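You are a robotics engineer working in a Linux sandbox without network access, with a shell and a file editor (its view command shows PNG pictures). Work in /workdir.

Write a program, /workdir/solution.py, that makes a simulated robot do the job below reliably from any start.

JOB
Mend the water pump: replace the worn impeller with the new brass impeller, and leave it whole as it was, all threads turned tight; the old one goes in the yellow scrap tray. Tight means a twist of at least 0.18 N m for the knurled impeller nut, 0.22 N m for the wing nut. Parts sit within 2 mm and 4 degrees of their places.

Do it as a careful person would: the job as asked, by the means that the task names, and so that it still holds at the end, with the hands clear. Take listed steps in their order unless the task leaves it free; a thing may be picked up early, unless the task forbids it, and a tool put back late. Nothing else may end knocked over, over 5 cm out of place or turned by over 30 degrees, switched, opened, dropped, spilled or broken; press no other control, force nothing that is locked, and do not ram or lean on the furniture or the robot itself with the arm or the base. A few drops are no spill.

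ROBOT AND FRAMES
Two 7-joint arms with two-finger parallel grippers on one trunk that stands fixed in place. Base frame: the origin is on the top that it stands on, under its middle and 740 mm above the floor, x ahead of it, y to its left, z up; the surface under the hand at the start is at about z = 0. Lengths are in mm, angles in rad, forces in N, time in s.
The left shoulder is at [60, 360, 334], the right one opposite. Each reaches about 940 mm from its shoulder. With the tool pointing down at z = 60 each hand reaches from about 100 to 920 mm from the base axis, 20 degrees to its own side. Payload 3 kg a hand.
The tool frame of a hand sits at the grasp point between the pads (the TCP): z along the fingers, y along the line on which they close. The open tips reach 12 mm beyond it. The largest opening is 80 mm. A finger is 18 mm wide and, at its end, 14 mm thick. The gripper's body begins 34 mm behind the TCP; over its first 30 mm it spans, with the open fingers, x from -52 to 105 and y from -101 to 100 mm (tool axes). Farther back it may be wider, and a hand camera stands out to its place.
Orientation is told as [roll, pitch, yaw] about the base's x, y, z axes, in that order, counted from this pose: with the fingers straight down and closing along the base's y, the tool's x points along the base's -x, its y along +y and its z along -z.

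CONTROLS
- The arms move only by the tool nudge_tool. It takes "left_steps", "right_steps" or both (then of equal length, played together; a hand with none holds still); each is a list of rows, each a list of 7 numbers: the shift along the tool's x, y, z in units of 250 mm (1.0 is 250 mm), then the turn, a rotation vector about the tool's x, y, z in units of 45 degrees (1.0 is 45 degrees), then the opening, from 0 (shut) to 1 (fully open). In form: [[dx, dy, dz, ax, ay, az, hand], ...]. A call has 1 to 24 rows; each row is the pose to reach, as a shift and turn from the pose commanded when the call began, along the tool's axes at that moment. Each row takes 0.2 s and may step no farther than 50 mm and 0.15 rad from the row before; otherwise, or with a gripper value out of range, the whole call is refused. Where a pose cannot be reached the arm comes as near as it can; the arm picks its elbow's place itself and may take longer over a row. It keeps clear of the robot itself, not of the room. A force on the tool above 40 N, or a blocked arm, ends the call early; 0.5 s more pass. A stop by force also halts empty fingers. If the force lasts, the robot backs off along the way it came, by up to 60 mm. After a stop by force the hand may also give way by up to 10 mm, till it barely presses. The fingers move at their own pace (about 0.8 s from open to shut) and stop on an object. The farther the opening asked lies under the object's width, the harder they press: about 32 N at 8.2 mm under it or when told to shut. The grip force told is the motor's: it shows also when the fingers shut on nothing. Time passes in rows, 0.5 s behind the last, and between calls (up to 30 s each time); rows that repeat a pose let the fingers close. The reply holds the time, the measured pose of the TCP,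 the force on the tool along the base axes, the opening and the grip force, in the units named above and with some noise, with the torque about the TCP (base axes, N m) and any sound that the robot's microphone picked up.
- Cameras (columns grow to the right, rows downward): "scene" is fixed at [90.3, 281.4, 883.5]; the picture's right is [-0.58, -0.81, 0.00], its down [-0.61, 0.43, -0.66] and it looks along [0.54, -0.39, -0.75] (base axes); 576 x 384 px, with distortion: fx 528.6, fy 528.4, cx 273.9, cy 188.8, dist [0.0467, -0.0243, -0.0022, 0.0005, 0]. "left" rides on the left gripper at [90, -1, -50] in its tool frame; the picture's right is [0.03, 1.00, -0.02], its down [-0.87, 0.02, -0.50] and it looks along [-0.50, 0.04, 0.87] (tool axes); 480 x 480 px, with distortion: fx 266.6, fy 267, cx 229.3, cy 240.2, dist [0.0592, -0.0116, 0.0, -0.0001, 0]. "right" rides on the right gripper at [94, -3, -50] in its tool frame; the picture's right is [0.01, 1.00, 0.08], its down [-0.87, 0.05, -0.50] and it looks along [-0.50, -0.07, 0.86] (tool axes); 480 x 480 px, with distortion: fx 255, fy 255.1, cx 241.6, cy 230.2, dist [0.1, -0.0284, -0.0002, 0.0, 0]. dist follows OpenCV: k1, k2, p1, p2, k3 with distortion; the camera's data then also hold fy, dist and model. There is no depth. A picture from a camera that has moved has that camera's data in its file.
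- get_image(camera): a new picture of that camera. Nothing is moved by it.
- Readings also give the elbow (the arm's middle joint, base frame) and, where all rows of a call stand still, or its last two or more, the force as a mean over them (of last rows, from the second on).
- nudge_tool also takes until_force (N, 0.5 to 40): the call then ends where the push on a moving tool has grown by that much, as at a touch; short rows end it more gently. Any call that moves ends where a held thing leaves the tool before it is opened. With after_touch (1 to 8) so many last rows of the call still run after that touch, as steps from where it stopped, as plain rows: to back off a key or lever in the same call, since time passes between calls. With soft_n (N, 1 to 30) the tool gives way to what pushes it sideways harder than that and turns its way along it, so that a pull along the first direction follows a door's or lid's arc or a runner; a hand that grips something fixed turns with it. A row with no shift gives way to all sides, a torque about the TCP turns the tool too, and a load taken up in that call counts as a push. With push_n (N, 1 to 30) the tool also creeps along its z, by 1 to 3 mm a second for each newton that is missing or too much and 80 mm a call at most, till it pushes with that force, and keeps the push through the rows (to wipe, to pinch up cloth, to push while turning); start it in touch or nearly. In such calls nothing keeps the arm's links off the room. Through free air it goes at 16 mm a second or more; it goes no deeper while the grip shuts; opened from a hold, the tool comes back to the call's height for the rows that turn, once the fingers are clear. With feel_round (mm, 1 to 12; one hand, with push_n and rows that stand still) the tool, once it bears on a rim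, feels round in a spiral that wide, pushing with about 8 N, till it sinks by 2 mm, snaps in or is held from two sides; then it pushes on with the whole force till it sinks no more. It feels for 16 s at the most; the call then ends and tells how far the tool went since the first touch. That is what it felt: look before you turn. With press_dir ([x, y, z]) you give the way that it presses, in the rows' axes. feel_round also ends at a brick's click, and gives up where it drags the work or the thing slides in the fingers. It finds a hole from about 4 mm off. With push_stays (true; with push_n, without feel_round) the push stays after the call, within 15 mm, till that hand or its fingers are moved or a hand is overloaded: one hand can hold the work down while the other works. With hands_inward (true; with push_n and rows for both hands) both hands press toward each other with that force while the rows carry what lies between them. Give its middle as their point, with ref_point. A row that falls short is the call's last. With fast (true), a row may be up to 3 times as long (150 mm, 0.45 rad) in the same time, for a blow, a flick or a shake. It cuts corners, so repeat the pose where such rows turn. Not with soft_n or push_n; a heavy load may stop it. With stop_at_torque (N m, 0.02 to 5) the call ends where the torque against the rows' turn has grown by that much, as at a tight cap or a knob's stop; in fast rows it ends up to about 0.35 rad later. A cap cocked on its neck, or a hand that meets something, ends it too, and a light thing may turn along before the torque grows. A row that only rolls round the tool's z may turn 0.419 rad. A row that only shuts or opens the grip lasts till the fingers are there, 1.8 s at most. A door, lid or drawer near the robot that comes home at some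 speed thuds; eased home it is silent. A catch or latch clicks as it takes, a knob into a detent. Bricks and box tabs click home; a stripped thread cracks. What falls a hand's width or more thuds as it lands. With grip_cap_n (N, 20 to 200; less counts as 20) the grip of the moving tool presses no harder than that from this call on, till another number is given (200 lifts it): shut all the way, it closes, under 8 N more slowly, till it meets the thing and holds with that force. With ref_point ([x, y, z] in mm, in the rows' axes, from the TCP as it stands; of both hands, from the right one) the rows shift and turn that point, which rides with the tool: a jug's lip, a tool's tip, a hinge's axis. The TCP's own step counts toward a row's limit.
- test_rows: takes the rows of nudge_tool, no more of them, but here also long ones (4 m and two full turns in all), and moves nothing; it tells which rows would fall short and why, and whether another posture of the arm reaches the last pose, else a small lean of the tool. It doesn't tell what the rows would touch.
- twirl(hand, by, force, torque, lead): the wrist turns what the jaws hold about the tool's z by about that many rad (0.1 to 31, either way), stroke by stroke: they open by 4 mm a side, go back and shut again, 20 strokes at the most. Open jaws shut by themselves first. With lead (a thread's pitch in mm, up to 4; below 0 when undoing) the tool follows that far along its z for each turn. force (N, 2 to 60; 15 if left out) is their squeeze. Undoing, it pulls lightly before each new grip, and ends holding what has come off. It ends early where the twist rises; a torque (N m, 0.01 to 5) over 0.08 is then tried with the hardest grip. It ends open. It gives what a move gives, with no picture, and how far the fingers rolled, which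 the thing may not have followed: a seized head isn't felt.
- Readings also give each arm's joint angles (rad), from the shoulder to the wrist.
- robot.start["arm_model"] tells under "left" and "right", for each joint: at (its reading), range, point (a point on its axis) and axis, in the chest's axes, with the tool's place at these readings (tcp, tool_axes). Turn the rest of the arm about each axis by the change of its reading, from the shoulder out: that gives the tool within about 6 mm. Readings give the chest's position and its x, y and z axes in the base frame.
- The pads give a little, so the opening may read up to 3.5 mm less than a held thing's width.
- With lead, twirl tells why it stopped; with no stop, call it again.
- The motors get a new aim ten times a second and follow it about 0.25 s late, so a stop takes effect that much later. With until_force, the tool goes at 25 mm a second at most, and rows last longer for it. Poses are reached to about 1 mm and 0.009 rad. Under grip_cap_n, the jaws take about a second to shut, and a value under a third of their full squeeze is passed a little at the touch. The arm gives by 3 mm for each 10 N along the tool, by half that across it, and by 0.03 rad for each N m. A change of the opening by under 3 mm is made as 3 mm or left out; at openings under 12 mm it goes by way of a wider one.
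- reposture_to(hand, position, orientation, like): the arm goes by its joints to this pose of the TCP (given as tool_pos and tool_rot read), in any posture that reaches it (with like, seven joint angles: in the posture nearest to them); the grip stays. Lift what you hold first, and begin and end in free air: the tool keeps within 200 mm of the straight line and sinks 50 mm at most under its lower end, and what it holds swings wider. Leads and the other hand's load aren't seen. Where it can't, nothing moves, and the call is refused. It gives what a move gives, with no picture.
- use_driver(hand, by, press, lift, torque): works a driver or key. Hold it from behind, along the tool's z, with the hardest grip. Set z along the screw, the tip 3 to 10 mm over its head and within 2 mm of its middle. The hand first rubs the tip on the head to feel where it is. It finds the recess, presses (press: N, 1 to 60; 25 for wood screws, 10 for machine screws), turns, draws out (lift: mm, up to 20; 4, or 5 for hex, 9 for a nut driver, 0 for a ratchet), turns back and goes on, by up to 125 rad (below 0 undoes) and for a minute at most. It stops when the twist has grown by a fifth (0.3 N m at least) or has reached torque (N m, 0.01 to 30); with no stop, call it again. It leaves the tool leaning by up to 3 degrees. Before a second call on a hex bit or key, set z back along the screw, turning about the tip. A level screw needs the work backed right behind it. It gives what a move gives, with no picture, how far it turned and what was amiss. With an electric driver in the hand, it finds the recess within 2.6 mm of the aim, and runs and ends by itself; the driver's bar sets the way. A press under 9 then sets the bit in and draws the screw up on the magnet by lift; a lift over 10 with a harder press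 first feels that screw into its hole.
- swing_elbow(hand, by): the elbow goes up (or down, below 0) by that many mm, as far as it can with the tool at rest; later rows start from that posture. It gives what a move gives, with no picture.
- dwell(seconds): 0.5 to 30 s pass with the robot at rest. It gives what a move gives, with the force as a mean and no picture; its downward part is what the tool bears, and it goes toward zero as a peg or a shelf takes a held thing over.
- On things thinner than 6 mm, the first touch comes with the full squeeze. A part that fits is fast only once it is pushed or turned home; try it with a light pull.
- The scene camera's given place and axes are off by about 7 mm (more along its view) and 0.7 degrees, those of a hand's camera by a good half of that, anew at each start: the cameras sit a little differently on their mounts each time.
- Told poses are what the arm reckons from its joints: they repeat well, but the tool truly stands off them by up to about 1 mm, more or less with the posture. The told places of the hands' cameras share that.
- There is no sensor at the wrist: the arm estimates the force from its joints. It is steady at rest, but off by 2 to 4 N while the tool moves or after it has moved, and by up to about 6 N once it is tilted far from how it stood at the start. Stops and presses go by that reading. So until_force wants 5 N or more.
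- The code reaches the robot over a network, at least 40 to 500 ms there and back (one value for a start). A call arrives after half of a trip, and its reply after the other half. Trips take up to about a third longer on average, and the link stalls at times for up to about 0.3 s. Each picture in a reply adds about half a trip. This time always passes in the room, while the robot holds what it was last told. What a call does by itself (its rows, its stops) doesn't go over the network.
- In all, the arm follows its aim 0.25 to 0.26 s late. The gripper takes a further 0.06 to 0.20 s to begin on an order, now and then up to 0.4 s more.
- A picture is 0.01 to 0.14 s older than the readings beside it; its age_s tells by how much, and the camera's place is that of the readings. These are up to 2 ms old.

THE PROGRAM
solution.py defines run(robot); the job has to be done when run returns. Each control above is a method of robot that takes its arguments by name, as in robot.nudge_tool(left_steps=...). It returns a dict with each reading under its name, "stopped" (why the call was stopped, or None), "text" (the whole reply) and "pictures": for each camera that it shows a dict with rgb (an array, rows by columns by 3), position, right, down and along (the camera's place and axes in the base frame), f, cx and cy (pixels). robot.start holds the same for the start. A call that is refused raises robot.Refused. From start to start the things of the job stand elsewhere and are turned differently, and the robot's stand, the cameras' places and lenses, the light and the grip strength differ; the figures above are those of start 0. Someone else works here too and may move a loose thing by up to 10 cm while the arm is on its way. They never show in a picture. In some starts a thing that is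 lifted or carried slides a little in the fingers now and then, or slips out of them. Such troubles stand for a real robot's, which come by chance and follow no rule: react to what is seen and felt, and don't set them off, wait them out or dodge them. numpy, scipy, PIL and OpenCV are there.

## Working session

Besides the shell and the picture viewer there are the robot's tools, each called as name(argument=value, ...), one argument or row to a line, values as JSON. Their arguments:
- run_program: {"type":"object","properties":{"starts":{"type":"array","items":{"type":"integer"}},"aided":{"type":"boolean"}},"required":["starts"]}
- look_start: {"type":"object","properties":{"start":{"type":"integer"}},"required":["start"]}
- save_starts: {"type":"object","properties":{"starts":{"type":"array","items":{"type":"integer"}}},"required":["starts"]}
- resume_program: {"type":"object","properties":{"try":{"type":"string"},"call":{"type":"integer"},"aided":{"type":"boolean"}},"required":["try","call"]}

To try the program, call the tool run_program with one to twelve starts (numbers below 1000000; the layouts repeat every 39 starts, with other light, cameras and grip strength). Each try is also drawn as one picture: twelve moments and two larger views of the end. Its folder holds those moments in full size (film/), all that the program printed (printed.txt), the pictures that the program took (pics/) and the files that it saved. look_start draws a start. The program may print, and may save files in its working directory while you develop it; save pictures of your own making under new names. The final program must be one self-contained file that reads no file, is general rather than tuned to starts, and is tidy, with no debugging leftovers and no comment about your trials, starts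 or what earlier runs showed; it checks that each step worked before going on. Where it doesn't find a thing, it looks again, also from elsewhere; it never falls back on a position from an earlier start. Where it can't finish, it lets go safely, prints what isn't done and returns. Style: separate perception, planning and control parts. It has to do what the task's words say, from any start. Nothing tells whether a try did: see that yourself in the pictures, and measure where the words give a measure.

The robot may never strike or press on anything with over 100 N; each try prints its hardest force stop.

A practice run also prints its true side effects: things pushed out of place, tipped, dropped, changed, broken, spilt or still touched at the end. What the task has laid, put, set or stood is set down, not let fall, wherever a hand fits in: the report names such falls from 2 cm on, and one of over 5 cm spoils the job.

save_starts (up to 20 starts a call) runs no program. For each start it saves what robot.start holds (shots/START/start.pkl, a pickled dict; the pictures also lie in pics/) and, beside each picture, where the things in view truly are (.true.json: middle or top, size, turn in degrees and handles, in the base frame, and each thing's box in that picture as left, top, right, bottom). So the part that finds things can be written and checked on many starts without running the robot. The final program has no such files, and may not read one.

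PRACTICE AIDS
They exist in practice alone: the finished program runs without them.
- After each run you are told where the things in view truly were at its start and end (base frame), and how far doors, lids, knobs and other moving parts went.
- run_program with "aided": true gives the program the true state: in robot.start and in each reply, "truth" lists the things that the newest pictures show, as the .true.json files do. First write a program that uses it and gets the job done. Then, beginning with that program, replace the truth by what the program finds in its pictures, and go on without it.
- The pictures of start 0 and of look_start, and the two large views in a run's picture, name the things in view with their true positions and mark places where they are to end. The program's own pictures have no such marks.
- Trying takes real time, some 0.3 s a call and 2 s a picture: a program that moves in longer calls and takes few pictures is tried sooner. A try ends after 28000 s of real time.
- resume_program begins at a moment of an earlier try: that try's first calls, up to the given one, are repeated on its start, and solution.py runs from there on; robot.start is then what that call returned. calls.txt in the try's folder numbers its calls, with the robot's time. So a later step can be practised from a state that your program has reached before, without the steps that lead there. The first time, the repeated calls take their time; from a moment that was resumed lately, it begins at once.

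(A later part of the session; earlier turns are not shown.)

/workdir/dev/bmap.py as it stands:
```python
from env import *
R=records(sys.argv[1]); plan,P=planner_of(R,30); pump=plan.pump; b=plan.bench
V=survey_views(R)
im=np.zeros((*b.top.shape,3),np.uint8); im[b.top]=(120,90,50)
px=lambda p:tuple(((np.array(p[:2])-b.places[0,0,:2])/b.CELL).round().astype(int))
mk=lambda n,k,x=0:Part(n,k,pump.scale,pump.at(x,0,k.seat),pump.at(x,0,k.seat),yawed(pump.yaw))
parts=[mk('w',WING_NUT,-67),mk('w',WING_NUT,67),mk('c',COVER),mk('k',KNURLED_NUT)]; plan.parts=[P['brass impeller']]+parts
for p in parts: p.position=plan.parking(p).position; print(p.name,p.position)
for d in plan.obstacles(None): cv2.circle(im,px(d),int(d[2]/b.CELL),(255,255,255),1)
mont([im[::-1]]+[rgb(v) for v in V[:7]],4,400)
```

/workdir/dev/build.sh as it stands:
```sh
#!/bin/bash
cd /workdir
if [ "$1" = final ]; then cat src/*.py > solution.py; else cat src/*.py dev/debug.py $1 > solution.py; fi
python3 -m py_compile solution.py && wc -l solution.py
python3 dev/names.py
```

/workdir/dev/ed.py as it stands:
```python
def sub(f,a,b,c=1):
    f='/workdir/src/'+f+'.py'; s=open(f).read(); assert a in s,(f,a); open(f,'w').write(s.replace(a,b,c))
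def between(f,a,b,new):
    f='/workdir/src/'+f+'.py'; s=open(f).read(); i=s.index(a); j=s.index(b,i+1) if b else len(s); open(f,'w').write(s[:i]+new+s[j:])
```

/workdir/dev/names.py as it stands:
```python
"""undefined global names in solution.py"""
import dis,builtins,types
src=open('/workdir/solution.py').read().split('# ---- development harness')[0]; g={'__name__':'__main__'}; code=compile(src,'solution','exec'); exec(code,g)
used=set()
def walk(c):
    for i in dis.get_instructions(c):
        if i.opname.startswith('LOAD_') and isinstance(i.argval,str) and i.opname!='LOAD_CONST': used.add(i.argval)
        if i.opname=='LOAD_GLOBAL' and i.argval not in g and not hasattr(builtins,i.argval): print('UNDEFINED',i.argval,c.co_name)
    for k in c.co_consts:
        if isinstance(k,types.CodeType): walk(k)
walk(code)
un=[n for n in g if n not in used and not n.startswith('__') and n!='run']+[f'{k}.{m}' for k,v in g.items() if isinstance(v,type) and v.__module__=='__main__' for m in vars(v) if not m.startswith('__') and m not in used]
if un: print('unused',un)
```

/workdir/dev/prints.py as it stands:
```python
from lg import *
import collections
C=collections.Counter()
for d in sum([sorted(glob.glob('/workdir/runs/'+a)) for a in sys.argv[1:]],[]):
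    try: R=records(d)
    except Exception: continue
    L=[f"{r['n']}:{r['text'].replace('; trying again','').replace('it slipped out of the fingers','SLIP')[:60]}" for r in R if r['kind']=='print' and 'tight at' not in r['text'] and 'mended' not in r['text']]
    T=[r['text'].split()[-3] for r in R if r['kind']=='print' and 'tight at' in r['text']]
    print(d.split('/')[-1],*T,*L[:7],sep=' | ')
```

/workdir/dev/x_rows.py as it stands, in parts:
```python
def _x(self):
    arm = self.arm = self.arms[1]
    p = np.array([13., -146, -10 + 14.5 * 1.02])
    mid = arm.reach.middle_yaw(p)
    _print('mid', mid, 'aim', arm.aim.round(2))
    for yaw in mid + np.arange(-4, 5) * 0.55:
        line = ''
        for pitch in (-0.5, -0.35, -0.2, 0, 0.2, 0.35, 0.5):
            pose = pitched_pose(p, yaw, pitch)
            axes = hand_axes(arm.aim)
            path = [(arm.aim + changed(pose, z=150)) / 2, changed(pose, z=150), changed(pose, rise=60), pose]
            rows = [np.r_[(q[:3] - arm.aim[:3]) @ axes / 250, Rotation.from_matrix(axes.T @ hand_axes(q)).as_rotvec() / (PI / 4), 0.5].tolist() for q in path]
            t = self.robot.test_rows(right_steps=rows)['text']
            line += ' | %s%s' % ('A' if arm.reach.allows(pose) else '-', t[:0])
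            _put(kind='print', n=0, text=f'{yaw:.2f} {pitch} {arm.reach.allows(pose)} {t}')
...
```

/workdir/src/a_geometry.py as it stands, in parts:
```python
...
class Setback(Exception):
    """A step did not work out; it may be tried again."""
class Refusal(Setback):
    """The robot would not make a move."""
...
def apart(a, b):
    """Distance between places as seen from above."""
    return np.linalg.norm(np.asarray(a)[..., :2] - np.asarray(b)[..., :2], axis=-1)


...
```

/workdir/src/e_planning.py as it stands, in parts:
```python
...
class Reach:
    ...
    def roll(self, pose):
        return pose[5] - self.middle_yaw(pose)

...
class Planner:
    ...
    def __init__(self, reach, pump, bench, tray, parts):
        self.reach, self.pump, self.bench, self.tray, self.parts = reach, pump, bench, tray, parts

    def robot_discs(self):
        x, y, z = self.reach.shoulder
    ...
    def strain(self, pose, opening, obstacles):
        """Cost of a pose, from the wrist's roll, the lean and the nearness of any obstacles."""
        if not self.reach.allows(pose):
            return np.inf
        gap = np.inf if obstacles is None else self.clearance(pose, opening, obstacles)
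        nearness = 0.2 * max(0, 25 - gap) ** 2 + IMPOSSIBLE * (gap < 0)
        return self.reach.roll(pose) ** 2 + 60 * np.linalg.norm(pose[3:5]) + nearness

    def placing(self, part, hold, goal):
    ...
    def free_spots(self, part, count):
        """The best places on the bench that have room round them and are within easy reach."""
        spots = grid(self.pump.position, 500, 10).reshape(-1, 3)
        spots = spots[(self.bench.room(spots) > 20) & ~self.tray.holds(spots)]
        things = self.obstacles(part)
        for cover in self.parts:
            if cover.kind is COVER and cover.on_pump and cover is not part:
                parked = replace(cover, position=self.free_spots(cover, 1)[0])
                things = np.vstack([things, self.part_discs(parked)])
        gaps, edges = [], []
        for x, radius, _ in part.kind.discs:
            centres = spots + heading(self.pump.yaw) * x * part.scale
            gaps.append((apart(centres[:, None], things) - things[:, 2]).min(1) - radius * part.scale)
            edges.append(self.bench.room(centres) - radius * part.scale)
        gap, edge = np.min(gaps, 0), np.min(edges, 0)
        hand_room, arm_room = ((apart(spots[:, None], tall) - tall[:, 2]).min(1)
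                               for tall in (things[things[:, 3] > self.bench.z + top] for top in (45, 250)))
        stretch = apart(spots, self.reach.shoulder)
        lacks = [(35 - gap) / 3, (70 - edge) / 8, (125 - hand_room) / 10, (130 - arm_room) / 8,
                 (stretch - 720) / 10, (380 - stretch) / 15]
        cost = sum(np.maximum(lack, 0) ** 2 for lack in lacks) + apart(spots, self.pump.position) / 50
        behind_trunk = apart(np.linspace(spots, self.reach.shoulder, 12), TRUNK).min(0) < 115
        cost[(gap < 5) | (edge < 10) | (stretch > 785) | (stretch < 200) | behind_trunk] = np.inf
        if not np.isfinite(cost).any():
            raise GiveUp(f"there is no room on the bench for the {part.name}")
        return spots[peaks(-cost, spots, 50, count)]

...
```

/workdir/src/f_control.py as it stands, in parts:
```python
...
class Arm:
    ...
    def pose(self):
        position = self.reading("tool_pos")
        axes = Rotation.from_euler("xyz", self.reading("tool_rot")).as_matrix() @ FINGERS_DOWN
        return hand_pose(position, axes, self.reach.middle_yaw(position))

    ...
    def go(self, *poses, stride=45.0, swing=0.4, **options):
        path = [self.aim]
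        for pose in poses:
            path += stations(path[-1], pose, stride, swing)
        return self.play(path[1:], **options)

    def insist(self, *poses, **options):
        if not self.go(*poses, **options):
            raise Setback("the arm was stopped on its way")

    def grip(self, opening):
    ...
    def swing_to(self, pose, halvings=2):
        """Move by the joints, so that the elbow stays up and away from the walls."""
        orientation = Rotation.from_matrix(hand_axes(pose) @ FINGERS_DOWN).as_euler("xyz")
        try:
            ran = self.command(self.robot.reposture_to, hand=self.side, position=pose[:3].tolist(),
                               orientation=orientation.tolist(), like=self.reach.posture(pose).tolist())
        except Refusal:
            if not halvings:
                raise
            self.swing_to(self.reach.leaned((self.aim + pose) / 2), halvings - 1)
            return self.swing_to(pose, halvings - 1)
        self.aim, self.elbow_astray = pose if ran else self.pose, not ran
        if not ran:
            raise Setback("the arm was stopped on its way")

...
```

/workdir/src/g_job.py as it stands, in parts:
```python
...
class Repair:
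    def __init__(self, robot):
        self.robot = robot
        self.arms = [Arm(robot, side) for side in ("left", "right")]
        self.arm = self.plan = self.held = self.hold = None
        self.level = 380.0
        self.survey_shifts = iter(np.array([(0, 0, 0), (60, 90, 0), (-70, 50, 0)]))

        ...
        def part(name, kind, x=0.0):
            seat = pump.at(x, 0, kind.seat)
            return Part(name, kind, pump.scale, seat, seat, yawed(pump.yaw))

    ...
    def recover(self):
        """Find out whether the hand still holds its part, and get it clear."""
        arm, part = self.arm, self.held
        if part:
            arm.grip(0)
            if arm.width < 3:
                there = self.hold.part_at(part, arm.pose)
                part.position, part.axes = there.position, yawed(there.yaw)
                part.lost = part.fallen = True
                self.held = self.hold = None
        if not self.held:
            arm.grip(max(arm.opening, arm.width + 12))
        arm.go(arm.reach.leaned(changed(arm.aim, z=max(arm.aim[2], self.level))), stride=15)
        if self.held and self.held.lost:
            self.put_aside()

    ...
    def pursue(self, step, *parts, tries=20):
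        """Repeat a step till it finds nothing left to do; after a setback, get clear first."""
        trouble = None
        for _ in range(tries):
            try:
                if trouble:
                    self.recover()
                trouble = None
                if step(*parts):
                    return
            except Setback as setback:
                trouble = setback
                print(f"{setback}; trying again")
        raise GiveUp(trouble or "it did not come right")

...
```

```bash
cd /workdir/dev; cat > e1.py <<'E'
from ed import *
sub('f_control','''        if not self.go(*poses, **options):
            raise Setback("the arm was stopped on its way")
''','''        if not self.go(*poses, **options):
            raise Setback("the arm met something") if self.reply["stopped"] else Refusal("the arm fell short")
''')
sub('f_control','''        if not ran:
            raise Setback("the arm was stopped on its way")''','''        if not ran:
            raise Setback("the arm met something")''')
sub('e_planning','''        self.reach, self.pump, self.bench, self.tray, self.parts = reach, pump, bench, tray, parts
''','''        self.reach, self.pump, self.bench, self.tray, self.parts = reach, pump, bench, tray, parts
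        self.shunned = []   # hand poses that have led to trouble
''')
sub('e_planning','''        return self.reach.roll(pose) ** 2 + 60 * np.linalg.norm(pose[3:5]) + nearness
''','''        failures = sum(apart(pose, bad) < 25 and abs(pose[5] - bad[5]) < 0.3 for bad in self.shunned)
        return self.reach.roll(pose) ** 2 + 60 * np.linalg.norm(pose[3:5]) + nearness + 100 * failures
''')
sub('e_planning','''        behind_trunk = apart(''','''        cost += sum(20 * (apart(spots, bad) < 60) for bad in self.shunned)
        behind_trunk = apart(''')
sub('g_job','''        self.arm = self.plan = self.held = self.hold = None
''','''        self.arm = self.plan = self.held = self.hold = self.target = None
''')
sub('g_job','''        arm = self.arm
        nearby = apart(''','''        arm, self.target = self.arm, pose
        nearby = apart(''')
sub('g_job','''                part.lost = part.fallen = True
                self.held = self.hold = None
''','''                part.lost = part.fallen = True
                self.held = self.hold = self.target = None
        if self.target is not None:
            self.plan.shunned.append(self.target)
''')
sub('g_job','''                trouble = None
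                if step''','''                trouble = self.target = None
                if step''')
E
python3 e1.py; ./build.sh
```

```text
1872 solution.py
```

run_program(
  starts=[32,71,110,1,5,9,17,25,29,38],
  aided=true,
)

```text
start 32: the program ran to its end; ended at 1146 s after 642 calls; force stops 1, the hardest at 75 N; side effects: none; picture: runs/042_start32/film.png
truly, at the start (base frame, mm): new brass impeller middle [13.0, -146.0, 5.0], turned -71.0 degrees; pump inlet cover middle [183.0, 42.0, 153.0], turned -97.0 degrees; wing nut middle [192.0, 109.0, 150.0], turned -78.0 degrees; wing nut middle [175.0, -25.0, 151.0], turned 14.0 degrees; pan top [242.0, -232.0, -4.0], turned -83.0 degrees; leaflet middle [448.0, 88.0, 132.0], turned -96.0 degrees; yellow scrap tray middle [242.0, -232.0, 7.0], turned -83.0 degrees
truly, at the end (base frame, mm): pump inlet cover middle [184.0, 42.0, 153.0], turned -97.0 degrees; wing nut middle [192.0, 109.0, 149.0], turned -174.0 degrees; wing nut middle [175.0, -25.0, 149.0], turned -171.0 degrees; worn impeller middle [259.0, -226.0, 9.0], turned -154.0 degrees; pan top [242.0, -232.0, -4.0], turned -83.0 degrees; yellow scrap tray middle [242.0, -232.0, 7.0], turned -83.0 degrees
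641 The pump is mended.

start 71: the program ran to its end; ended at 1222 s after 664 calls; force stops 1, the hardest at 43 N; side effects: none; picture: runs/042_start71/film.png
truly, at the start (base frame, mm): new brass impeller middle [13.0, -146.0, 5.0], turned -71.0 degrees; pump inlet cover middle [183.0, 42.0, 153.0], turned -97.0 degrees; knurled impeller nut middle [183.0, 42.0, 155.0], turned 141.0 degrees; wing nut middle [192.0, 110.0, 150.0], turned -78.0 degrees; wing nut middle [175.0, -25.0, 151.0], turned 14.0 degrees; pan top [242.0, -232.0, -4.0], turned -83.0 degrees; leaflet middle [448.0, 88.0, 132.0], turned -96.0 degrees
truly, at the end (base frame, mm): pump inlet cover middle [183.0, 43.0, 153.0], turned -97.0 degrees; knurled impeller nut middle [183.0, 42.0, 153.0], turned 50.0 degrees; wing nut middle [192.0, 110.0, 149.0], turned -179.0 degrees; wing nut middle [175.0, -25.0, 149.0], turned 16.0 degrees; worn impeller middle [256.0, -223.0, 9.0], turned -178.0 degrees; pan top [242.0, -232.0, -4.0], turned -83.0 degrees; yellow scrap tray middle [242.0, -232.0, 7.0], turned -83.0 degrees; leaflet middle [448.0, 88.0, 132.0], turned -96.0 degrees
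660 The pump is mended.

start 110: the program ran to its end; ended at 1218 s after 675 calls; force stops 0; side effects: none; picture: runs/042_start110/film.png
truly, at the start (base frame, mm): new brass impeller middle [13.0, -146.0, 5.0], turned -71.0 degrees; pump inlet cover middle [183.0, 42.0, 153.0], turned -97.0 degrees; knurled impeller nut middle [183.0, 42.0, 155.0], turned 141.0 degrees; wing nut middle [192.0, 110.0, 150.0], turned -78.0 degrees; wing nut middle [175.0, -25.0, 151.0], turned 14.0 degrees; pan top [242.0, -232.0, -4.0], turned -83.0 degrees; leaflet middle [448.0, 88.0, 132.0], turned -96.0 degrees; yellow scrap tray middle [242.0, -232.0, 7.0], turned -83.0 degrees
truly, at the end (base frame, mm): new brass impeller middle [183.0, 42.0, 130.0], turned -39.0 degrees; pump inlet cover middle [183.0, 42.0, 153.0], turned -97.0 degrees; knurled impeller nut middle [183.0, 42.0, 153.0], turned -86.0 degrees; wing nut middle [192.0, 110.0, 149.0], turned 166.0 degrees; wing nut middle [175.0, -25.0, 149.0], turned -171.0 degrees; worn impeller middle [256.0, -224.0, 9.0], turned 168.0 degrees; pan top [242.0, -232.0, -4.0], turned -83.0 degrees; yellow scrap tray middle [242.0, -232.0, 7.0], turned -83.0 degrees; leaflet middle [448.0, 88.0, 132.0], turned -96.0 degrees
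671 The pump is mended.

start 1: the program ran to its end; ended at 1574 s after 798 calls; force stops 0; side effects: none; picture: runs/042_start1/film.png
truly, at the start (base frame, mm): new brass impeller middle [357.0, -73.0, 5.0], turned -156.0 degrees; pump inlet cover middle [704.0, -174.0, 171.0], turned -178.0 degrees; knurled impeller nut middle [704.0, -174.0, 173.0], turned 148.0 degrees; wing nut middle [780.0, -171.0, 167.0], turned -65.0 degrees; wing nut middle [628.0, -177.0, 166.0], turned -178.0 degrees; pan top [432.0, -258.0, -6.0], turned 167.0 degrees; yellow scrap tray middle [432.0, -258.0, 6.0], turned 167.0 degrees; leaflet middle [704.0, -451.0, 114.0], turned -176.0 degrees
truly, at the end (base frame, mm): new brass impeller middle [704.0, -174.0, 145.0], turned -177.0 degrees; pump inlet cover middle [705.0, -174.0, 171.0], turned -177.0 degrees; knurled impeller nut middle [704.0, -174.0, 170.0], turned 3.0 degrees; wing nut middle [780.0, -171.0, 166.0], turned 123.0 degrees; wing nut middle [628.0, -177.0, 166.0], turned -44.0 degrees; worn impeller middle [434.0, -259.0, 9.0], turned 162.0 degrees; pan top [432.0, -258.0, -6.0], turned 167.0 degrees; yellow scrap tray middle [432.0, -258.0, 6.0], turned 167.0 degrees; leaflet middle [704.0, -451.0, 114.0], turned -176.0 degrees
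797 The pump is mended.

start 5: the program ran to its end; ended at 1495 s after 803 calls; force stops 0; side effects: none; picture: runs/042_start5/film.png
truly, at the start (base frame, mm): new brass impeller middle [562.0, 323.0, 11.0], turned 83.0 degrees; pump inlet cover middle [757.0, 337.0, 172.0], turned -145.0 degrees; knurled impeller nut middle [757.0, 337.0, 172.0], turned -145.0 degrees; wing nut middle [818.0, 380.0, 169.0], turned 118.0 degrees; wing nut middle [696.0, 295.0, 168.0], turned -145.0 degrees; pan top [574.0, 99.0, 0.0], turned -127.0 degrees; yellow scrap tray middle [574.0, 99.0, 11.0], turned -127.0 degrees
truly, at the end (base frame, mm): pump inlet cover middle [758.0, 338.0, 172.0], turned -146.0 degrees; knurled impeller nut middle [757.0, 337.0, 172.0], turned 87.0 degrees; wing nut middle [818.0, 380.0, 168.0], turned 31.0 degrees; wing nut middle [696.0, 295.0, 168.0], turned 35.0 degrees; worn impeller middle [575.0, 97.0, 14.0], turned -168.0 degrees; pan top [574.0, 99.0, 0.0], turned -127.0 degrees; yellow scrap tray middle [574.0, 99.0, 11.0], turned -127.0 degrees; leaflet middle [924.0, 170.0, 120.0], turned -154.0 degrees
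802 The pump is mended.

start 9: the program ran to its end; ended at 1582 s after 781 calls; force stops 0; side effects: none; picture: runs/042_start9/film.png
truly, at the start (base frame, mm): new brass impeller middle [453.0, -13.0, 4.0], turned -28.0 degrees; pump inlet cover middle [706.0, -111.0, 163.0], turned -177.0 degrees; knurled impeller nut middle [706.0, -111.0, 163.0], turned 5.0 degrees; wing nut middle [779.0, -107.0, 159.0], turned -177.0 degrees; wing nut middle [633.0, -115.0, 160.0], turned 132.0 degrees; pan top [383.0, -200.0, -6.0], turned -176.0 degrees; leaflet middle [779.0, -361.0, 117.0], turned -174.0 degrees; yellow scrap tray middle [383.0, -200.0, 6.0], turned -176.0 degrees
truly, at the end (base frame, mm): pump inlet cover middle [706.0, -110.0, 163.0], turned -177.0 degrees; knurled impeller nut middle [706.0, -111.0, 163.0], turned -173.0 degrees; wing nut middle [779.0, -107.0, 159.0], turned -46.0 degrees; wing nut middle [633.0, -115.0, 159.0], turned -7.0 degrees; worn impeller middle [384.0, -201.0, 9.0], turned 177.0 degrees; pan top [383.0, -200.0, -6.0], turned -176.0 degrees; yellow scrap tray middle [383.0, -200.0, 6.0], turned -176.0 degrees
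780 The pump is mended.

start 17: the program ran to its end; ended at 1506 s after 818 calls; force stops 0; side effects: none; picture: runs/042_start17/film.png
truly, at the start (base frame, mm): new brass impeller middle [520.0, 326.0, 10.0], turned -15.0 degrees; pump inlet cover middle [763.0, 354.0, 160.0], turned -145.0 degrees; knurled impeller nut middle [763.0, 354.0, 160.0], turned -145.0 degrees; wing nut middle [820.0, 394.0, 157.0], turned -150.0 degrees; wing nut middle [707.0, 315.0, 157.0], turned 119.0 degrees; pan top [594.0, 124.0, 1.0], turned -137.0 degrees
truly, at the end (base frame, mm): pump inlet cover middle [763.0, 353.0, 160.0], turned -145.0 degrees; knurled impeller nut middle [763.0, 354.0, 160.0], turned -71.0 degrees; wing nut middle [820.0, 394.0, 156.0], turned 126.0 degrees; wing nut middle [707.0, 315.0, 156.0], turned -66.0 degrees; worn impeller middle [595.0, 121.0, 15.0], turned -168.0 degrees; pan top [594.0, 124.0, 1.0], turned -137.0 degrees; yellow scrap tray middle [594.0, 124.0, 13.0], turned -137.0 degrees
817 The pump is mended.

start 25: the program ran to its end; ended at 1574 s after 852 calls; force stops 0; side effects: none; picture: runs/042_start25/film.png
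truly, at the start (base frame, mm): new brass impeller middle [632.0, 55.0, 10.0], turned -35.0 degrees; pump inlet cover middle [738.0, -57.0, 170.0], turned -166.0 degrees; knurled impeller nut middle [738.0, -57.0, 169.0], turned -166.0 degrees; wing nut middle [809.0, -39.0, 166.0], turned 45.0 degrees; wing nut middle [667.0, -74.0, 168.0], turned 140.0 degrees; pan top [447.0, -146.0, 0.0], turned -142.0 degrees; leaflet middle [785.0, -339.0, 123.0], turned -169.0 degrees; yellow scrap tray middle [447.0, -146.0, 11.0], turned -142.0 degrees
truly, at the end (base frame, mm): new brass impeller middle [738.0, -57.0, 145.0], turned 75.0 degrees; pump inlet cover middle [739.0, -56.0, 170.0], turned -166.0 degrees; knurled impeller nut middle [738.0, -57.0, 169.0], turned -52.0 degrees; wing nut middle [809.0, -39.0, 166.0], turned 39.0 degrees; wing nut middle [667.0, -74.0, 166.0], turned 22.0 degrees; worn impeller middle [447.0, -146.0, 14.0], turned -136.0 degrees; pan top [447.0, -146.0, 0.0], turned -142.0 degrees; yellow scrap tray middle [447.0, -146.0, 11.0], turned -142.0 degrees; leaflet middle [785.0, -339.0, 123.0], turned -169.0 degrees
850 The pump is mended.

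start 29: the program ran to its end; ended at 1445 s after 665 calls; force stops 0; side effects: none; picture: runs/042_start29/film.png
truly, at the start (base frame, mm): new brass impeller middle [344.0, -108.0, 15.0], turned 149.0 degrees; pump inlet cover middle [648.0, -254.0, 181.0], turned 176.0 degrees; knurled impeller nut middle [648.0, -254.0, 182.0], turned -99.0 degrees; wing nut middle [724.0, -260.0, 176.0], turned 176.0 degrees; wing nut middle [572.0, -249.0, 178.0], turned -146.0 degrees; pan top [363.0, -287.0, 4.0], turned -178.0 degrees; leaflet middle [676.0, -520.0, 128.0], turned 172.0 degrees; yellow scrap tray middle [363.0, -287.0, 16.0], turned -178.0 degrees
truly, at the end (base frame, mm): new brass impeller middle [648.0, -254.0, 154.0], turned 117.0 degrees; pump inlet cover middle [648.0, -254.0, 181.0], turned 176.0 degrees; knurled impeller nut middle [648.0, -254.0, 180.0], turned -58.0 degrees; wing nut middle [724.0, -260.0, 176.0], turned 136.0 degrees; wing nut middle [572.0, -249.0, 176.0], turned -64.0 degrees; worn impeller middle [363.0, -288.0, 19.0], turned 169.0 degrees; pan top [363.0, -287.0, 4.0], turned -178.0 degrees; yellow scrap tray middle [363.0, -287.0, 16.0], turned -178.0 degrees; leaflet middle [676.0, -520.0, 128.0], turned 172.0 degrees
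664 The pump is mended.

start 38: the program ran to its end; ended at 1962 s after 910 calls; force stops 0; side effects: wp wing1 on the floor; picture: runs/042_start38/film.png
truly, at the start (base frame, mm): new brass impeller middle [388.0, -126.0, 12.0], turned -49.0 degrees; pump inlet cover middle [643.0, -246.0, 166.0], turned 175.0 degrees; knurled impeller nut middle [643.0, -246.0, 166.0], turned -73.0 degrees; wing nut middle [713.0, -252.0, 162.0], turned -69.0 degrees; wing nut middle [572.0, -240.0, 163.0], turned 141.0 degrees; pan top [336.0, -287.0, 2.0], turned 173.0 degrees; leaflet middle [698.0, -473.0, 132.0], turned 162.0 degrees; yellow scrap tray middle [336.0, -287.0, 12.0], turned 173.0 degrees
truly, at the end (base frame, mm): new brass impeller middle [643.0, -246.0, 142.0], turned -64.0 degrees; pump inlet cover middle [643.0, -247.0, 166.0], turned 175.0 degrees; knurled impeller nut middle [643.0, -246.0, 166.0], turned 113.0 degrees; wing nut middle [463.0, -196.0, 8.0], turned -165.0 degrees; wing nut middle [443.0, 584.0, -735.0], turned -94.0 degrees; worn impeller middle [360.0, -283.0, 16.0], turned 141.0 degrees; pan top [336.0, -287.0, 2.0], turned 173.0 degrees; leaflet middle [698.0, -473.0, 132.0], turned 162.0 degrees; yellow scrap tray middle [336.0, -287.0, 12.0], turned 173.0 degrees
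909 Giving up, as the first wing nut was not found. Not done: fit the first wing nut, fit the second wing nut, check on the worn impeller.
```

```bash
cd /workdir/dev; python3 prints.py '042*' | cut -c1-300; for s in 32 71; do python3 lg.py 042_start$s stop | grep -v "TOUCH\|torque" | cut -c1-330; done; python3 lg.py 042_start38 stop | grep -v "TOUCH\|torque" | cut -c1-330
```

```text
042_start1 | 0.30 | 1.14 | 0.89
042_start110 | 0.46 | 0.81 | 0.78 | 159:the second wing nut does not come away | 369:the arm refused a move (it found no way there; nothing moved
042_start17 | 0.43 | 0.84 | 0.91 | 463:SLIP
042_start25 | 0.51 | 1.15 | 1.44
042_start29 | 0.44 | 0.90 | 0.81
042_start32 | 0.28 | 0.84 | 0.93 | 175:the arm met something | 336:the arm fell short
042_start38 | 0.36 | 367:SLIP | 458:SLIP | 713:SLIP | 751:SLIP | 909:Giving up, as the first wing nut was not found. Not done: fi
042_start5 | 0.54 | 1.05 | 0.98
042_start71 | 0.36 | 0.64 | 0.95 | 133:the arm met something | 362:the arm refused a move (it found no way there; nothing moved
042_start9 | 0.27 | 1.05 | 0.46
141 t291 park/unscrew/spin [191.1 110.8 183.4] 0.002 0.007 -2.670 F[ 2.  0. -1.] Mz-0.08 w20.8 g0 nut [192.0, 110.0, 155.0] y0.0 t0 stopped in row 3 (right hand): the held thing left the tool
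175 t343 travel/cross/swing_to [ 362.8 -102.   217.5] -0.002 0.005 2.295 F[ 1. -0.  0.] Mz0.02 w79.6 g0  stopped (right hand): the force on the tool passed its limit at 75 N (the readings are from after the stop)
336 t605 fit/take/reach_to [  12.5 -146.2   68.8] 0.005 0.400 1.927 F[2. 1. 0.] Mz-0.08 w38.8 g0  right hand out of reach, approached as far as the arm can: row 2 (row 2: the arm would meet the robot's body; short by 10.0 mm and 0.0 rad)
510 t888 fit/put_on/feel_in [173.7 -24.4 158.3] -0.009 0.000 2.096 F[1. 1. 0.] Mz0.02 w15.2 g33 HELD [ 1.2 -0.8  3.3] tilt 0 the right tool went since the first touch: [0.0, 0.0, -0.1] | stopped in row 3 (right hand): it sank and bears again, or is held from two sides
133 t281 travel/cross/swing_to [180.8 102.9 171.5] -0.002 0.092 1.604 F[2. 2. 0.] Mz0.02 w20.3 g0 nut [192.0, 110.0, 155.0] y-108.0 t0 stopped (right hand): the force on the tool passed its limit at 43 N (the readings are from after the stop)
531 t950 fit/put_on/feel_in [174.7 -25.2 159.7] 0.002 -0.009 2.093 F[-1.  3.  2.] Mz0.13 w15.3 g31 HELD [ 0.  -0.4  4.7] tilt 0 the right tool went since the first touch: [0.0, 0.0, -0.1] | stopped in row 3 (right hand): it sank and bears again, or is held from two sides
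367 t721 put_in_tray/look/travel [ 643.1 -246.6  227.7] 0.003 0.001 1.019 F[-0.  1. -0.] Mz-0.05 w0.0 g31 HELD [-0.5  0.1 85.7] tilt 0 stopped in row 1 (right hand): the held thing left the tool
458 t888 carry/reach_to/travel [661.9 -76.1 144.8] 0.003 -0.005 0.791 F[-0. -1. -1.] Mz-0.13 w0.0 g31 HELD [  1.3  -1.1 136.8] tilt 0 stopped in row 6 (right hand): the held thing left the tool
713 t1455 carry/reach_to/travel [302.5 -76.3 208.1] -0.003 0.000 2.087 F[-0. -0. -1.] Mz-0.11 w0.0 g31 HELD [ 16.3 -89.6 200.4] tilt 81 heard: thud | stopped in row 9 (right hand): the held thing left the tool
751 t1543 put_aside/reach_to/travel [312.4 -85.8 152.1] -0.002 0.850 1.570 F[ 0. -0.  0.] Mz-0.16 w0.0 g29 HELD [-178.1   -9.5   26.3] tilt 142 heard: thud | stopped in row 4 (right hand): the held thing left the tool
752 t1544 pursue/recover/grip [312.3 -85.9 152. ] -0.001 0.848 1.571 F[ 0. -0.  0.] Mz-0.13 w0.0 g29 HELD [ -35.1 -150.5  178. ] tilt 0 heard: thud, thud, thud, thud
753 t1545 pursue/recover/grip [312.3 -85.9 152. ] -0.001 0.848 1.571 F[ 0. -0.  0.] Mz-0.15 w12.1 g0  heard: thud, thud
```

```bash
cd /workdir/dev; python3 lg.py 042_start32 170 180 | grep -v PIC | cut -c1-250; python3 lg.py 042_start71 128 136 | grep -v PIC | cut -c1-250; cat elb2.py; python3 elb2.py 042_start32 170 178;  python3 elb2.py 042_start71 128 135; python3 lg.py 042_start38 706 714 | grep -v PIC | cut -c1-250; python3 lg.py 042_start38 730 754 | grep -v "PIC\|scan lying" | cut -c1-250; python3 bmap.py 042_start38
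```

```text
170 t335 park/set_down/release [ 422.1 -397.5   30.5] 0.000 -0.004 0.785 F[ 1.  1. -0.] Mz-0.16 w27.2 g0  
171 t337 find/see_on_bench/reach_to [ 422.2 -397.2   64.1] -0.002 -0.004 0.785 F[ 2. -0. -1.] Mz-0.1 w30.4 g0  
172 t339 find/see_on_bench/grip [ 422.1 -397.2   63.9] 0.000 -0.004 0.785 F[ 2. -0. -1.] Mz-0.09 w79.6 g0  
173 SEE see_on_bench standing second wing nut 0.63 [ 424.6 -395.5  -10.1] rise -148.1 err [ 1.6  2.5 -1.9] dyaw 1.3 tilt 0/0
174 t341 see_on_pump/look/travel [ 421.6 -397.   215.3] -0.003 -0.002 0.783 F[ 2.  1. -1.] Mz-0.09 w79.6 g0  
175 t343 travel/cross/swing_to [ 362.8 -102.   217.5] -0.002 0.005 2.295 F[ 1. -0.  0.] Mz0.02 w79.6 g0  stopped (right hand): the force on the tool passed its limit at 75 N (the readings are from after the stop)
175 PRINT the arm met something; trying again
176 t344 pursue/recover/grip [ 363.1 -102.5  217.5] -0.002 0.005 2.293 F[ 1. -0.  0.] Mz0.02 w79.6 g0  
177 t345 pursue/recover [ 363.1 -102.5  217.5] -0.002 0.005 2.292 F[ 1. -0.  0.] Mz0.02 w79.6 g0  
178 t346 see_on_pump/look/travel [ 363.1 -102.5  217.5] -0.002 0.005 2.294 F[ 1. -0. -0.] Mz0.02 w79.6 g0  
179 t347 travel/cross/swing_to [182.4  42.4 215.2] 0.002 0.002 -2.923 F[ 3.  0. -1.] Mz-0.1 w79.6 g0  
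128 t270 park/unscrew/spin [191.6 109.8 170.2] -0.002 0.004 -2.419 F[-0.  2.  1.] Mz-0.06 w20.2 g0 nut [192.0, 110.0, 155.0] y-179.0 t0 
129 t273 park/unscrew/spin [191.4 110.1 170.2] -0.002 -0.002 0.316 F[0. 1. 1.] Mz0.0 w20.2 g0 nut [192.0, 110.0, 155.0] y-179.0 t0 
130 t276 park/unscrew/spin [192.1 110.  170.7] -0.002 0.005 -2.419 F[ 2. -1.  0.] Mz-0.05 w20.2 g0 nut [192.0, 110.0, 155.0] y2.0 t0 
131 t277 park/unscrew/spin [192.1 109.3 182.8] -0.004 0.004 -2.567 F[ 1.  0. -0.] Mz-0.26 w20.2 g0 nut [192.0, 110.0, 155.0] y3.0 t0 
132 t278 spin/engage/travel [191.6 109.2 215.9] -0.004 0.004 -2.566 F[1. 2. 0.] Mz-0.06 w20.2 g0 nut [192.0, 110.0, 155.0] y3.0 t0 
133 t281 travel/cross/swing_to [180.8 102.9 171.5] -0.002 0.092 1.604 F[2. 2. 0.] Mz0.02 w20.3 g0 nut [192.0, 110.0, 155.0] y-108.0 t0 stopped (right hand): the force on the tool passed its limit at 43 N (the readings are from after the stop)
133 PRINT the arm met something; trying again
134 t282 pursue/recover/grip [179.6 103.3 171.8] -0.004 0.094 1.606 F[2. 2. 1.] Mz-0.1 w32.3 g0  
135 t284 pursue/recover [180.3 102.6 215. ] -0.002 0.094 1.606 F[-0.  2. -1.] Mz-0.1 w32.3 g0  
136 t286 travel/cross/swing_to [191.4 108.9 215.8] 0.002 0.000 0.778 F[-1. -0.  0.] Mz-0.02 w32.3 g0  
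from env import *
R=records(sys.argv[1]); a,b=map(int,sys.argv[2:4])
for r in R:
    if r['kind']=='call' and a<=r['n']<=b and r['name']!='get_image':
        s=r['side']; re=Reach(start_of(R),s); p=r['pose']; be=re.bearing(p); side=heading(be+PI/2)
        e=np.array(r['rep'][s+'_elbow']); back=-hand_axes(p)[:,2]
        print(r['n'],r['name'][:5],'/'.join(r['stack'][-2:]),p[:3].round(),'back: out %.2f side %.2f roll %.2f'%(back@heading(be),back@side,p[5]-re.middle_yaw(p)),'elbow',e.round(),'off %d'%((e-re.shoulder)@side),np.array(r['rep'][s+'_joint angles']),len(r['kw'].get(s+'_steps',[])))
170 nudge set_down/release [ 422. -397.    5.] back: out -0.00 side -0.00 roll 0.10 elbow [ 226. -378.  615.] off 0 [-0.12  0.28  0.01  2.79 -0.01  0.07 -0.89] 4
171 nudge see_on_bench/reach_to [ 422. -398.   30.] back: out -0.00 side -0.00 roll 0.10 elbow [ 187. -374.  635.] off 0 [-0.12  0.14  0.02  2.82 -0.01  0.17 -0.89] 3
172 nudge see_on_bench/grip [ 422. -397.   64.] back: out -0.00 side -0.00 roll 0.10 elbow [ 187. -374.  635.] off -1 [-0.12  0.15  0.02  2.82 -0.01  0.17 -0.89] 1
174 nudge look/travel [ 422. -397.   64.] back: out -0.00 side -0.00 roll 0.10 elbow [  22. -354.  658.] off 1 [-0.12 -0.37  0.02  2.8   0.01  0.71 -0.89] 7
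175 repos cross/swing_to [ 422. -397.  215.] back: out -0.00 side 0.00 roll 0.10 elbow [  55. -361.  661.] off -1 [ 0.67 -0.27  0.04  2.7   0.01  0.71 -1.59] 0
176 nudge recover/grip [ 363. -102.  218.] back: out -0.00 side 0.00 roll 0.80 elbow [  55. -361.  661.] off 2 [ 0.67 -0.27  0.03  2.7   0.01  0.71 -1.59] 1
177 nudge pursue/recover [ 363. -102.  218.] back: out -0.00 side 0.00 roll 0.80 elbow [  55. -361.  661.] off 2 [ 0.67 -0.27  0.03  2.7   0.01  0.71 -1.59] 1
178 nudge look/travel [ 363. -102.  218.] back: out -0.00 side 0.00 roll 0.80 elbow [  55. -361.  661.] off 2 [ 0.67 -0.27  0.03  2.7   0.01  0.71 -1.59] 1
128 nudge unscrew/spin [192. 110. 169.] back: out -0.00 side 0.00 roll -1.77 elbow [ 154. -273.  635.] off -67 [ 0.11  0.23  1.16  2.43 -0.35  0.65 -2.32] 9
129 nudge unscrew/spin [192. 110. 170.] back: out -0.00 side 0.00 roll 1.78 elbow [ 117. -262.  640.] off -28 [ 0.51  0.12  0.78  2.43 -0.15  0.63  1.09] 12
130 nudge unscrew/spin [191. 110. 170.] back: out 0.00 side 0.00 roll -1.77 elbow [ 197. -286.  621.] off -112 [-0.04  0.37  1.31  2.41 -0.56  0.71 -2.17] 9
131 nudge unscrew/spin [192. 110. 171.] back: out -0.01 side 0.00 roll 1.78 elbow [ 182. -290.  629.] off -98 [-0.09  0.32  1.37  2.41 -0.48  0.72 -2.07] 2
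132 nudge engage/travel [192. 109. 183.] back: out -0.01 side -0.00 roll 1.63 elbow [ 171. -308.  637.] off -92 [-0.3   0.3   1.6   2.4  -0.42  0.79 -2.11] 2
133 repos cross/swing_to [192. 109. 216.] back: out -0.01 side -0.00 roll 1.63 elbow [ 106. -257.  641.] off -16 [ 0.75  0.11  0.57  2.4  -0.13  0.74 -0.19] 0
134 nudge recover/grip [181. 103. 172.] back: out 0.09 side 0.03 roll -0.50 elbow [ 105. -257.  641.] off -17 [ 0.75  0.11  0.57  2.4  -0.13  0.74 -0.18] 1
135 nudge pursue/recover [180. 103. 172.] back: out 0.09 side 0.03 roll -0.50 elbow [  81. -279.  650.] off 0 [ 0.74  0.01  0.59  2.37 -0.04  0.85 -0.25] 3
706 SEE see_on_bench standing first wing nut 0.62 [302.3 -76.   -2.8] rise -154.0 err [ 0.3  1.  -0.2] dyaw -0.4 tilt 0/0
707 t1447 fit/take/reach_to [302.5 -76.2  38.8] -0.002 0.002 2.087 F[-0. -0. -0.] Mz0.08 w31.0 g0  
708 t1448 fit/take/settle [302.  -76.2  19.6] 0.000 0.002 2.087 F[ 0. -0.  2.] Mz0.07 w31.0 g0  
709 t1449 fit/take/settle [302.3 -76.2  16.4] 0.000 0.002 2.087 F[-1. -1.  0.] Mz-0.01 w31.0 g0  
710 t1450 fit/take/settle [303.2 -76.1  12. ] -0.002 0.000 2.087 F[-1. -1. -1.] Mz0.02 w31.0 g0  
711 t1451 take/seize/grip [303.1 -76.2  12.1] -0.002 0.000 2.087 F[-1. -1. -1.] Mz0.01 w16.0 g40  
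712 t1453 fit/take/seize [302.7 -76.3  19.9] -0.002 0.000 2.087 F[ 0. -1. -2.] Mz-0.16 w16.0 g40 HELD [-0.1 -0.4  3.9] tilt 0 
713 t1455 carry/reach_to/travel [302.5 -76.3 208.1] -0.003 0.000 2.087 F[-0. -0. -1.] Mz-0.11 w0.0 g31 HELD [ 16.3 -89.6 200.4] tilt 81 heard: thud | stopped in row 9 (right hand): the held thing left the tool
713 PRINT it slipped out of the fingers; trying again
714 t1456 pursue/recover/grip [302.5 -76.3 208. ] -0.002 0.000 2.087 F[-0.  0. -1.] Mz-0.11 w0.0 g31 HELD [ 15.5 -90.3 202.2] tilt 90 
730 t1488 inspect/reach_to/travel [376.1 -51.8 227.8] 0.002 -0.002 -2.632 F[ 1. -0. -2.] Mz-0.11 w79.9 g0  
731 t1492 travel/cross/swing_to [389.5 -28.6 227.2] 0.003 0.000 1.553 F[-1.  0.  1.] Mz-0.09 w79.9 g0  
732 t1494 inspect/reach_to/travel [389.9 -29.   83.6] 0.003 0.000 1.555 F[-1. -0. -1.] Mz-0.05 w79.9 g0  
733 t1495 inspect/reach_to/travel [390.2 -29.   81.2] 0.003 0.000 1.555 F[0. 0. 1.] Mz-0.06 w79.9 g0  
735 t1498 inspect/reach_to/travel [389.7 -29.8 227.1] 0.002 -0.002 1.546 F[ 0.  1. -1.] Mz-0.22 w79.9 g0  
736 t1501 travel/cross/swing_to [402.3 -52.3 227.2] 0.002 0.002 -0.550 F[ 0.  0. -1.] Mz-0.1 w79.9 g0  
737 t1504 inspect/reach_to/travel [402.3 -52.1  84.5] 0.002 0.002 -0.548 F[-0. -0.  0.] Mz-0.04 w79.9 g0  
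738 t1504 inspect/reach_to/travel [402.3 -51.9  81.1] 0.002 0.002 -0.548 F[-0. -0. -0.] Mz-0.02 w79.9 g0  
739 SEE inspect standing first wing nut 0.14 [385.9 -45.8  -2.9] rise -154.1 err [-3.1 -0.8  1.7] dyaw -37.4 tilt 0/90
739 SEE inspect lying first wing nut 0.53 [383.3 -53.1   6.7] rise -144.5 err [ 0.5  0.5 -0.1] dyaw 1.0 tilt 94/90
740 t1509 bring_out/reach_to/travel [402.3 -52.4 227.5] 0.002 0.002 -0.548 F[ 0.  0. -2.] Mz-0.13 w48.1 g0  
741 t1516 travel/cross/swing_to [402.3 -52.1 227.2] 0.002 -0.002 -2.492 F[-0. -1. -0.] Mz-0.01 w48.1 g0  
742 t1517 reach_to/travel/cross [390. -42. 228.] 0.000 -0.400 -2.456 F[ 0.  0. -1.] Mz-0.22 w48.1 g0  
743 t1519 bring_out/reach_to/travel [389.6 -42.3  84.1] 0.000 -0.400 -2.456 F[-0.  0.  1.] Mz0.03 w48.1 g0  
744 t1522 bring_out/reach_to/travel [389.7 -42.   41.7] 0.000 -0.398 -2.456 F[-1.  0.  0.] Mz0.15 w48.1 g0  
745 t1527 fit/bring_out/lower [390.3 -42.   12.6] 0.000 -0.398 -2.457 F[0. 0. 0.] Mz0.1 w48.1 g0  stopped in row 23 (right hand): TOUCH
746 t1529 bring_out/seize/grip [390.1 -42.1  12.7] 0.000 -0.398 -2.457 F[-0.  1. -1.] Mz0.1 w4.0 g40  
747 t1531 fit/bring_out/seize [389.9 -42.4  20.1] 0.000 -0.398 -2.457 F[-1.  0. -0.] Mz-0.05 w4.0 g40 HELD [19.   0.7 -3.5] tilt 0 
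748 t1535 put_aside/reach_to/travel [390.5 -42.1 227.6] 0.000 -0.398 -2.457 F[-0. -0. -2.] Mz-0.14 w4.0 g40 HELD [19.2 -0.2 -3.1] tilt 0 
749 t1539 travel/cross/swing_to [390.5 -42.4 227.6] 0.302 0.265 1.555 F[-1.  0.  0.] Mz0.25 w4.0 g40 HELD [18.9  0.  -2.7] tilt 42 
750 t1541 reach_to/travel/cross [313.1 -85.9 227.7] -0.003 0.850 1.570 F[ 1. -0. -1.] Mz-0.08 w4.0 g40 HELD [19.6  0.1 -2.4] tilt 71 
751 t1543 put_aside/reach_to/travel [312.4 -85.8 152.1] -0.002 0.850 1.570 F[ 0. -0.  0.] Mz-0.16 w0.0 g29 HELD [-178.1   -9.5   26.3] tilt 142 heard: thud | stopped in row 4 (right hand): the held thing left the tool
751 PRINT it slipped out of the fingers; trying again
752 t1544 pursue/recover/grip [312.3 -85.9 152. ] -0.001 0.848 1.571 F[ 0. -0.  0.] Mz-0.13 w0.0 g29 HELD [ -35.1 -150.5  178. ] tilt 0 heard: thud, thud, thud, thud
753 t1545 pursue/recover/grip [312.3 -85.9 152. ] -0.001 0.848 1.571 F[ 0. -0.  0.] Mz-0.15 w12.1 g0  heard: thud, thud
754 t1547 pursue/recover [312.3 -86.2 227.4] -0.002 0.846 1.571 F[ 2. -0. -2.] Mz-0.39 w12.1 g0  
w [302.61 -76.11  -2.84]
w [662.61 -86.11  -2.84]
c [522.61 -86.11  -2.84]
k [732.61 -96.11  -2.84]
```

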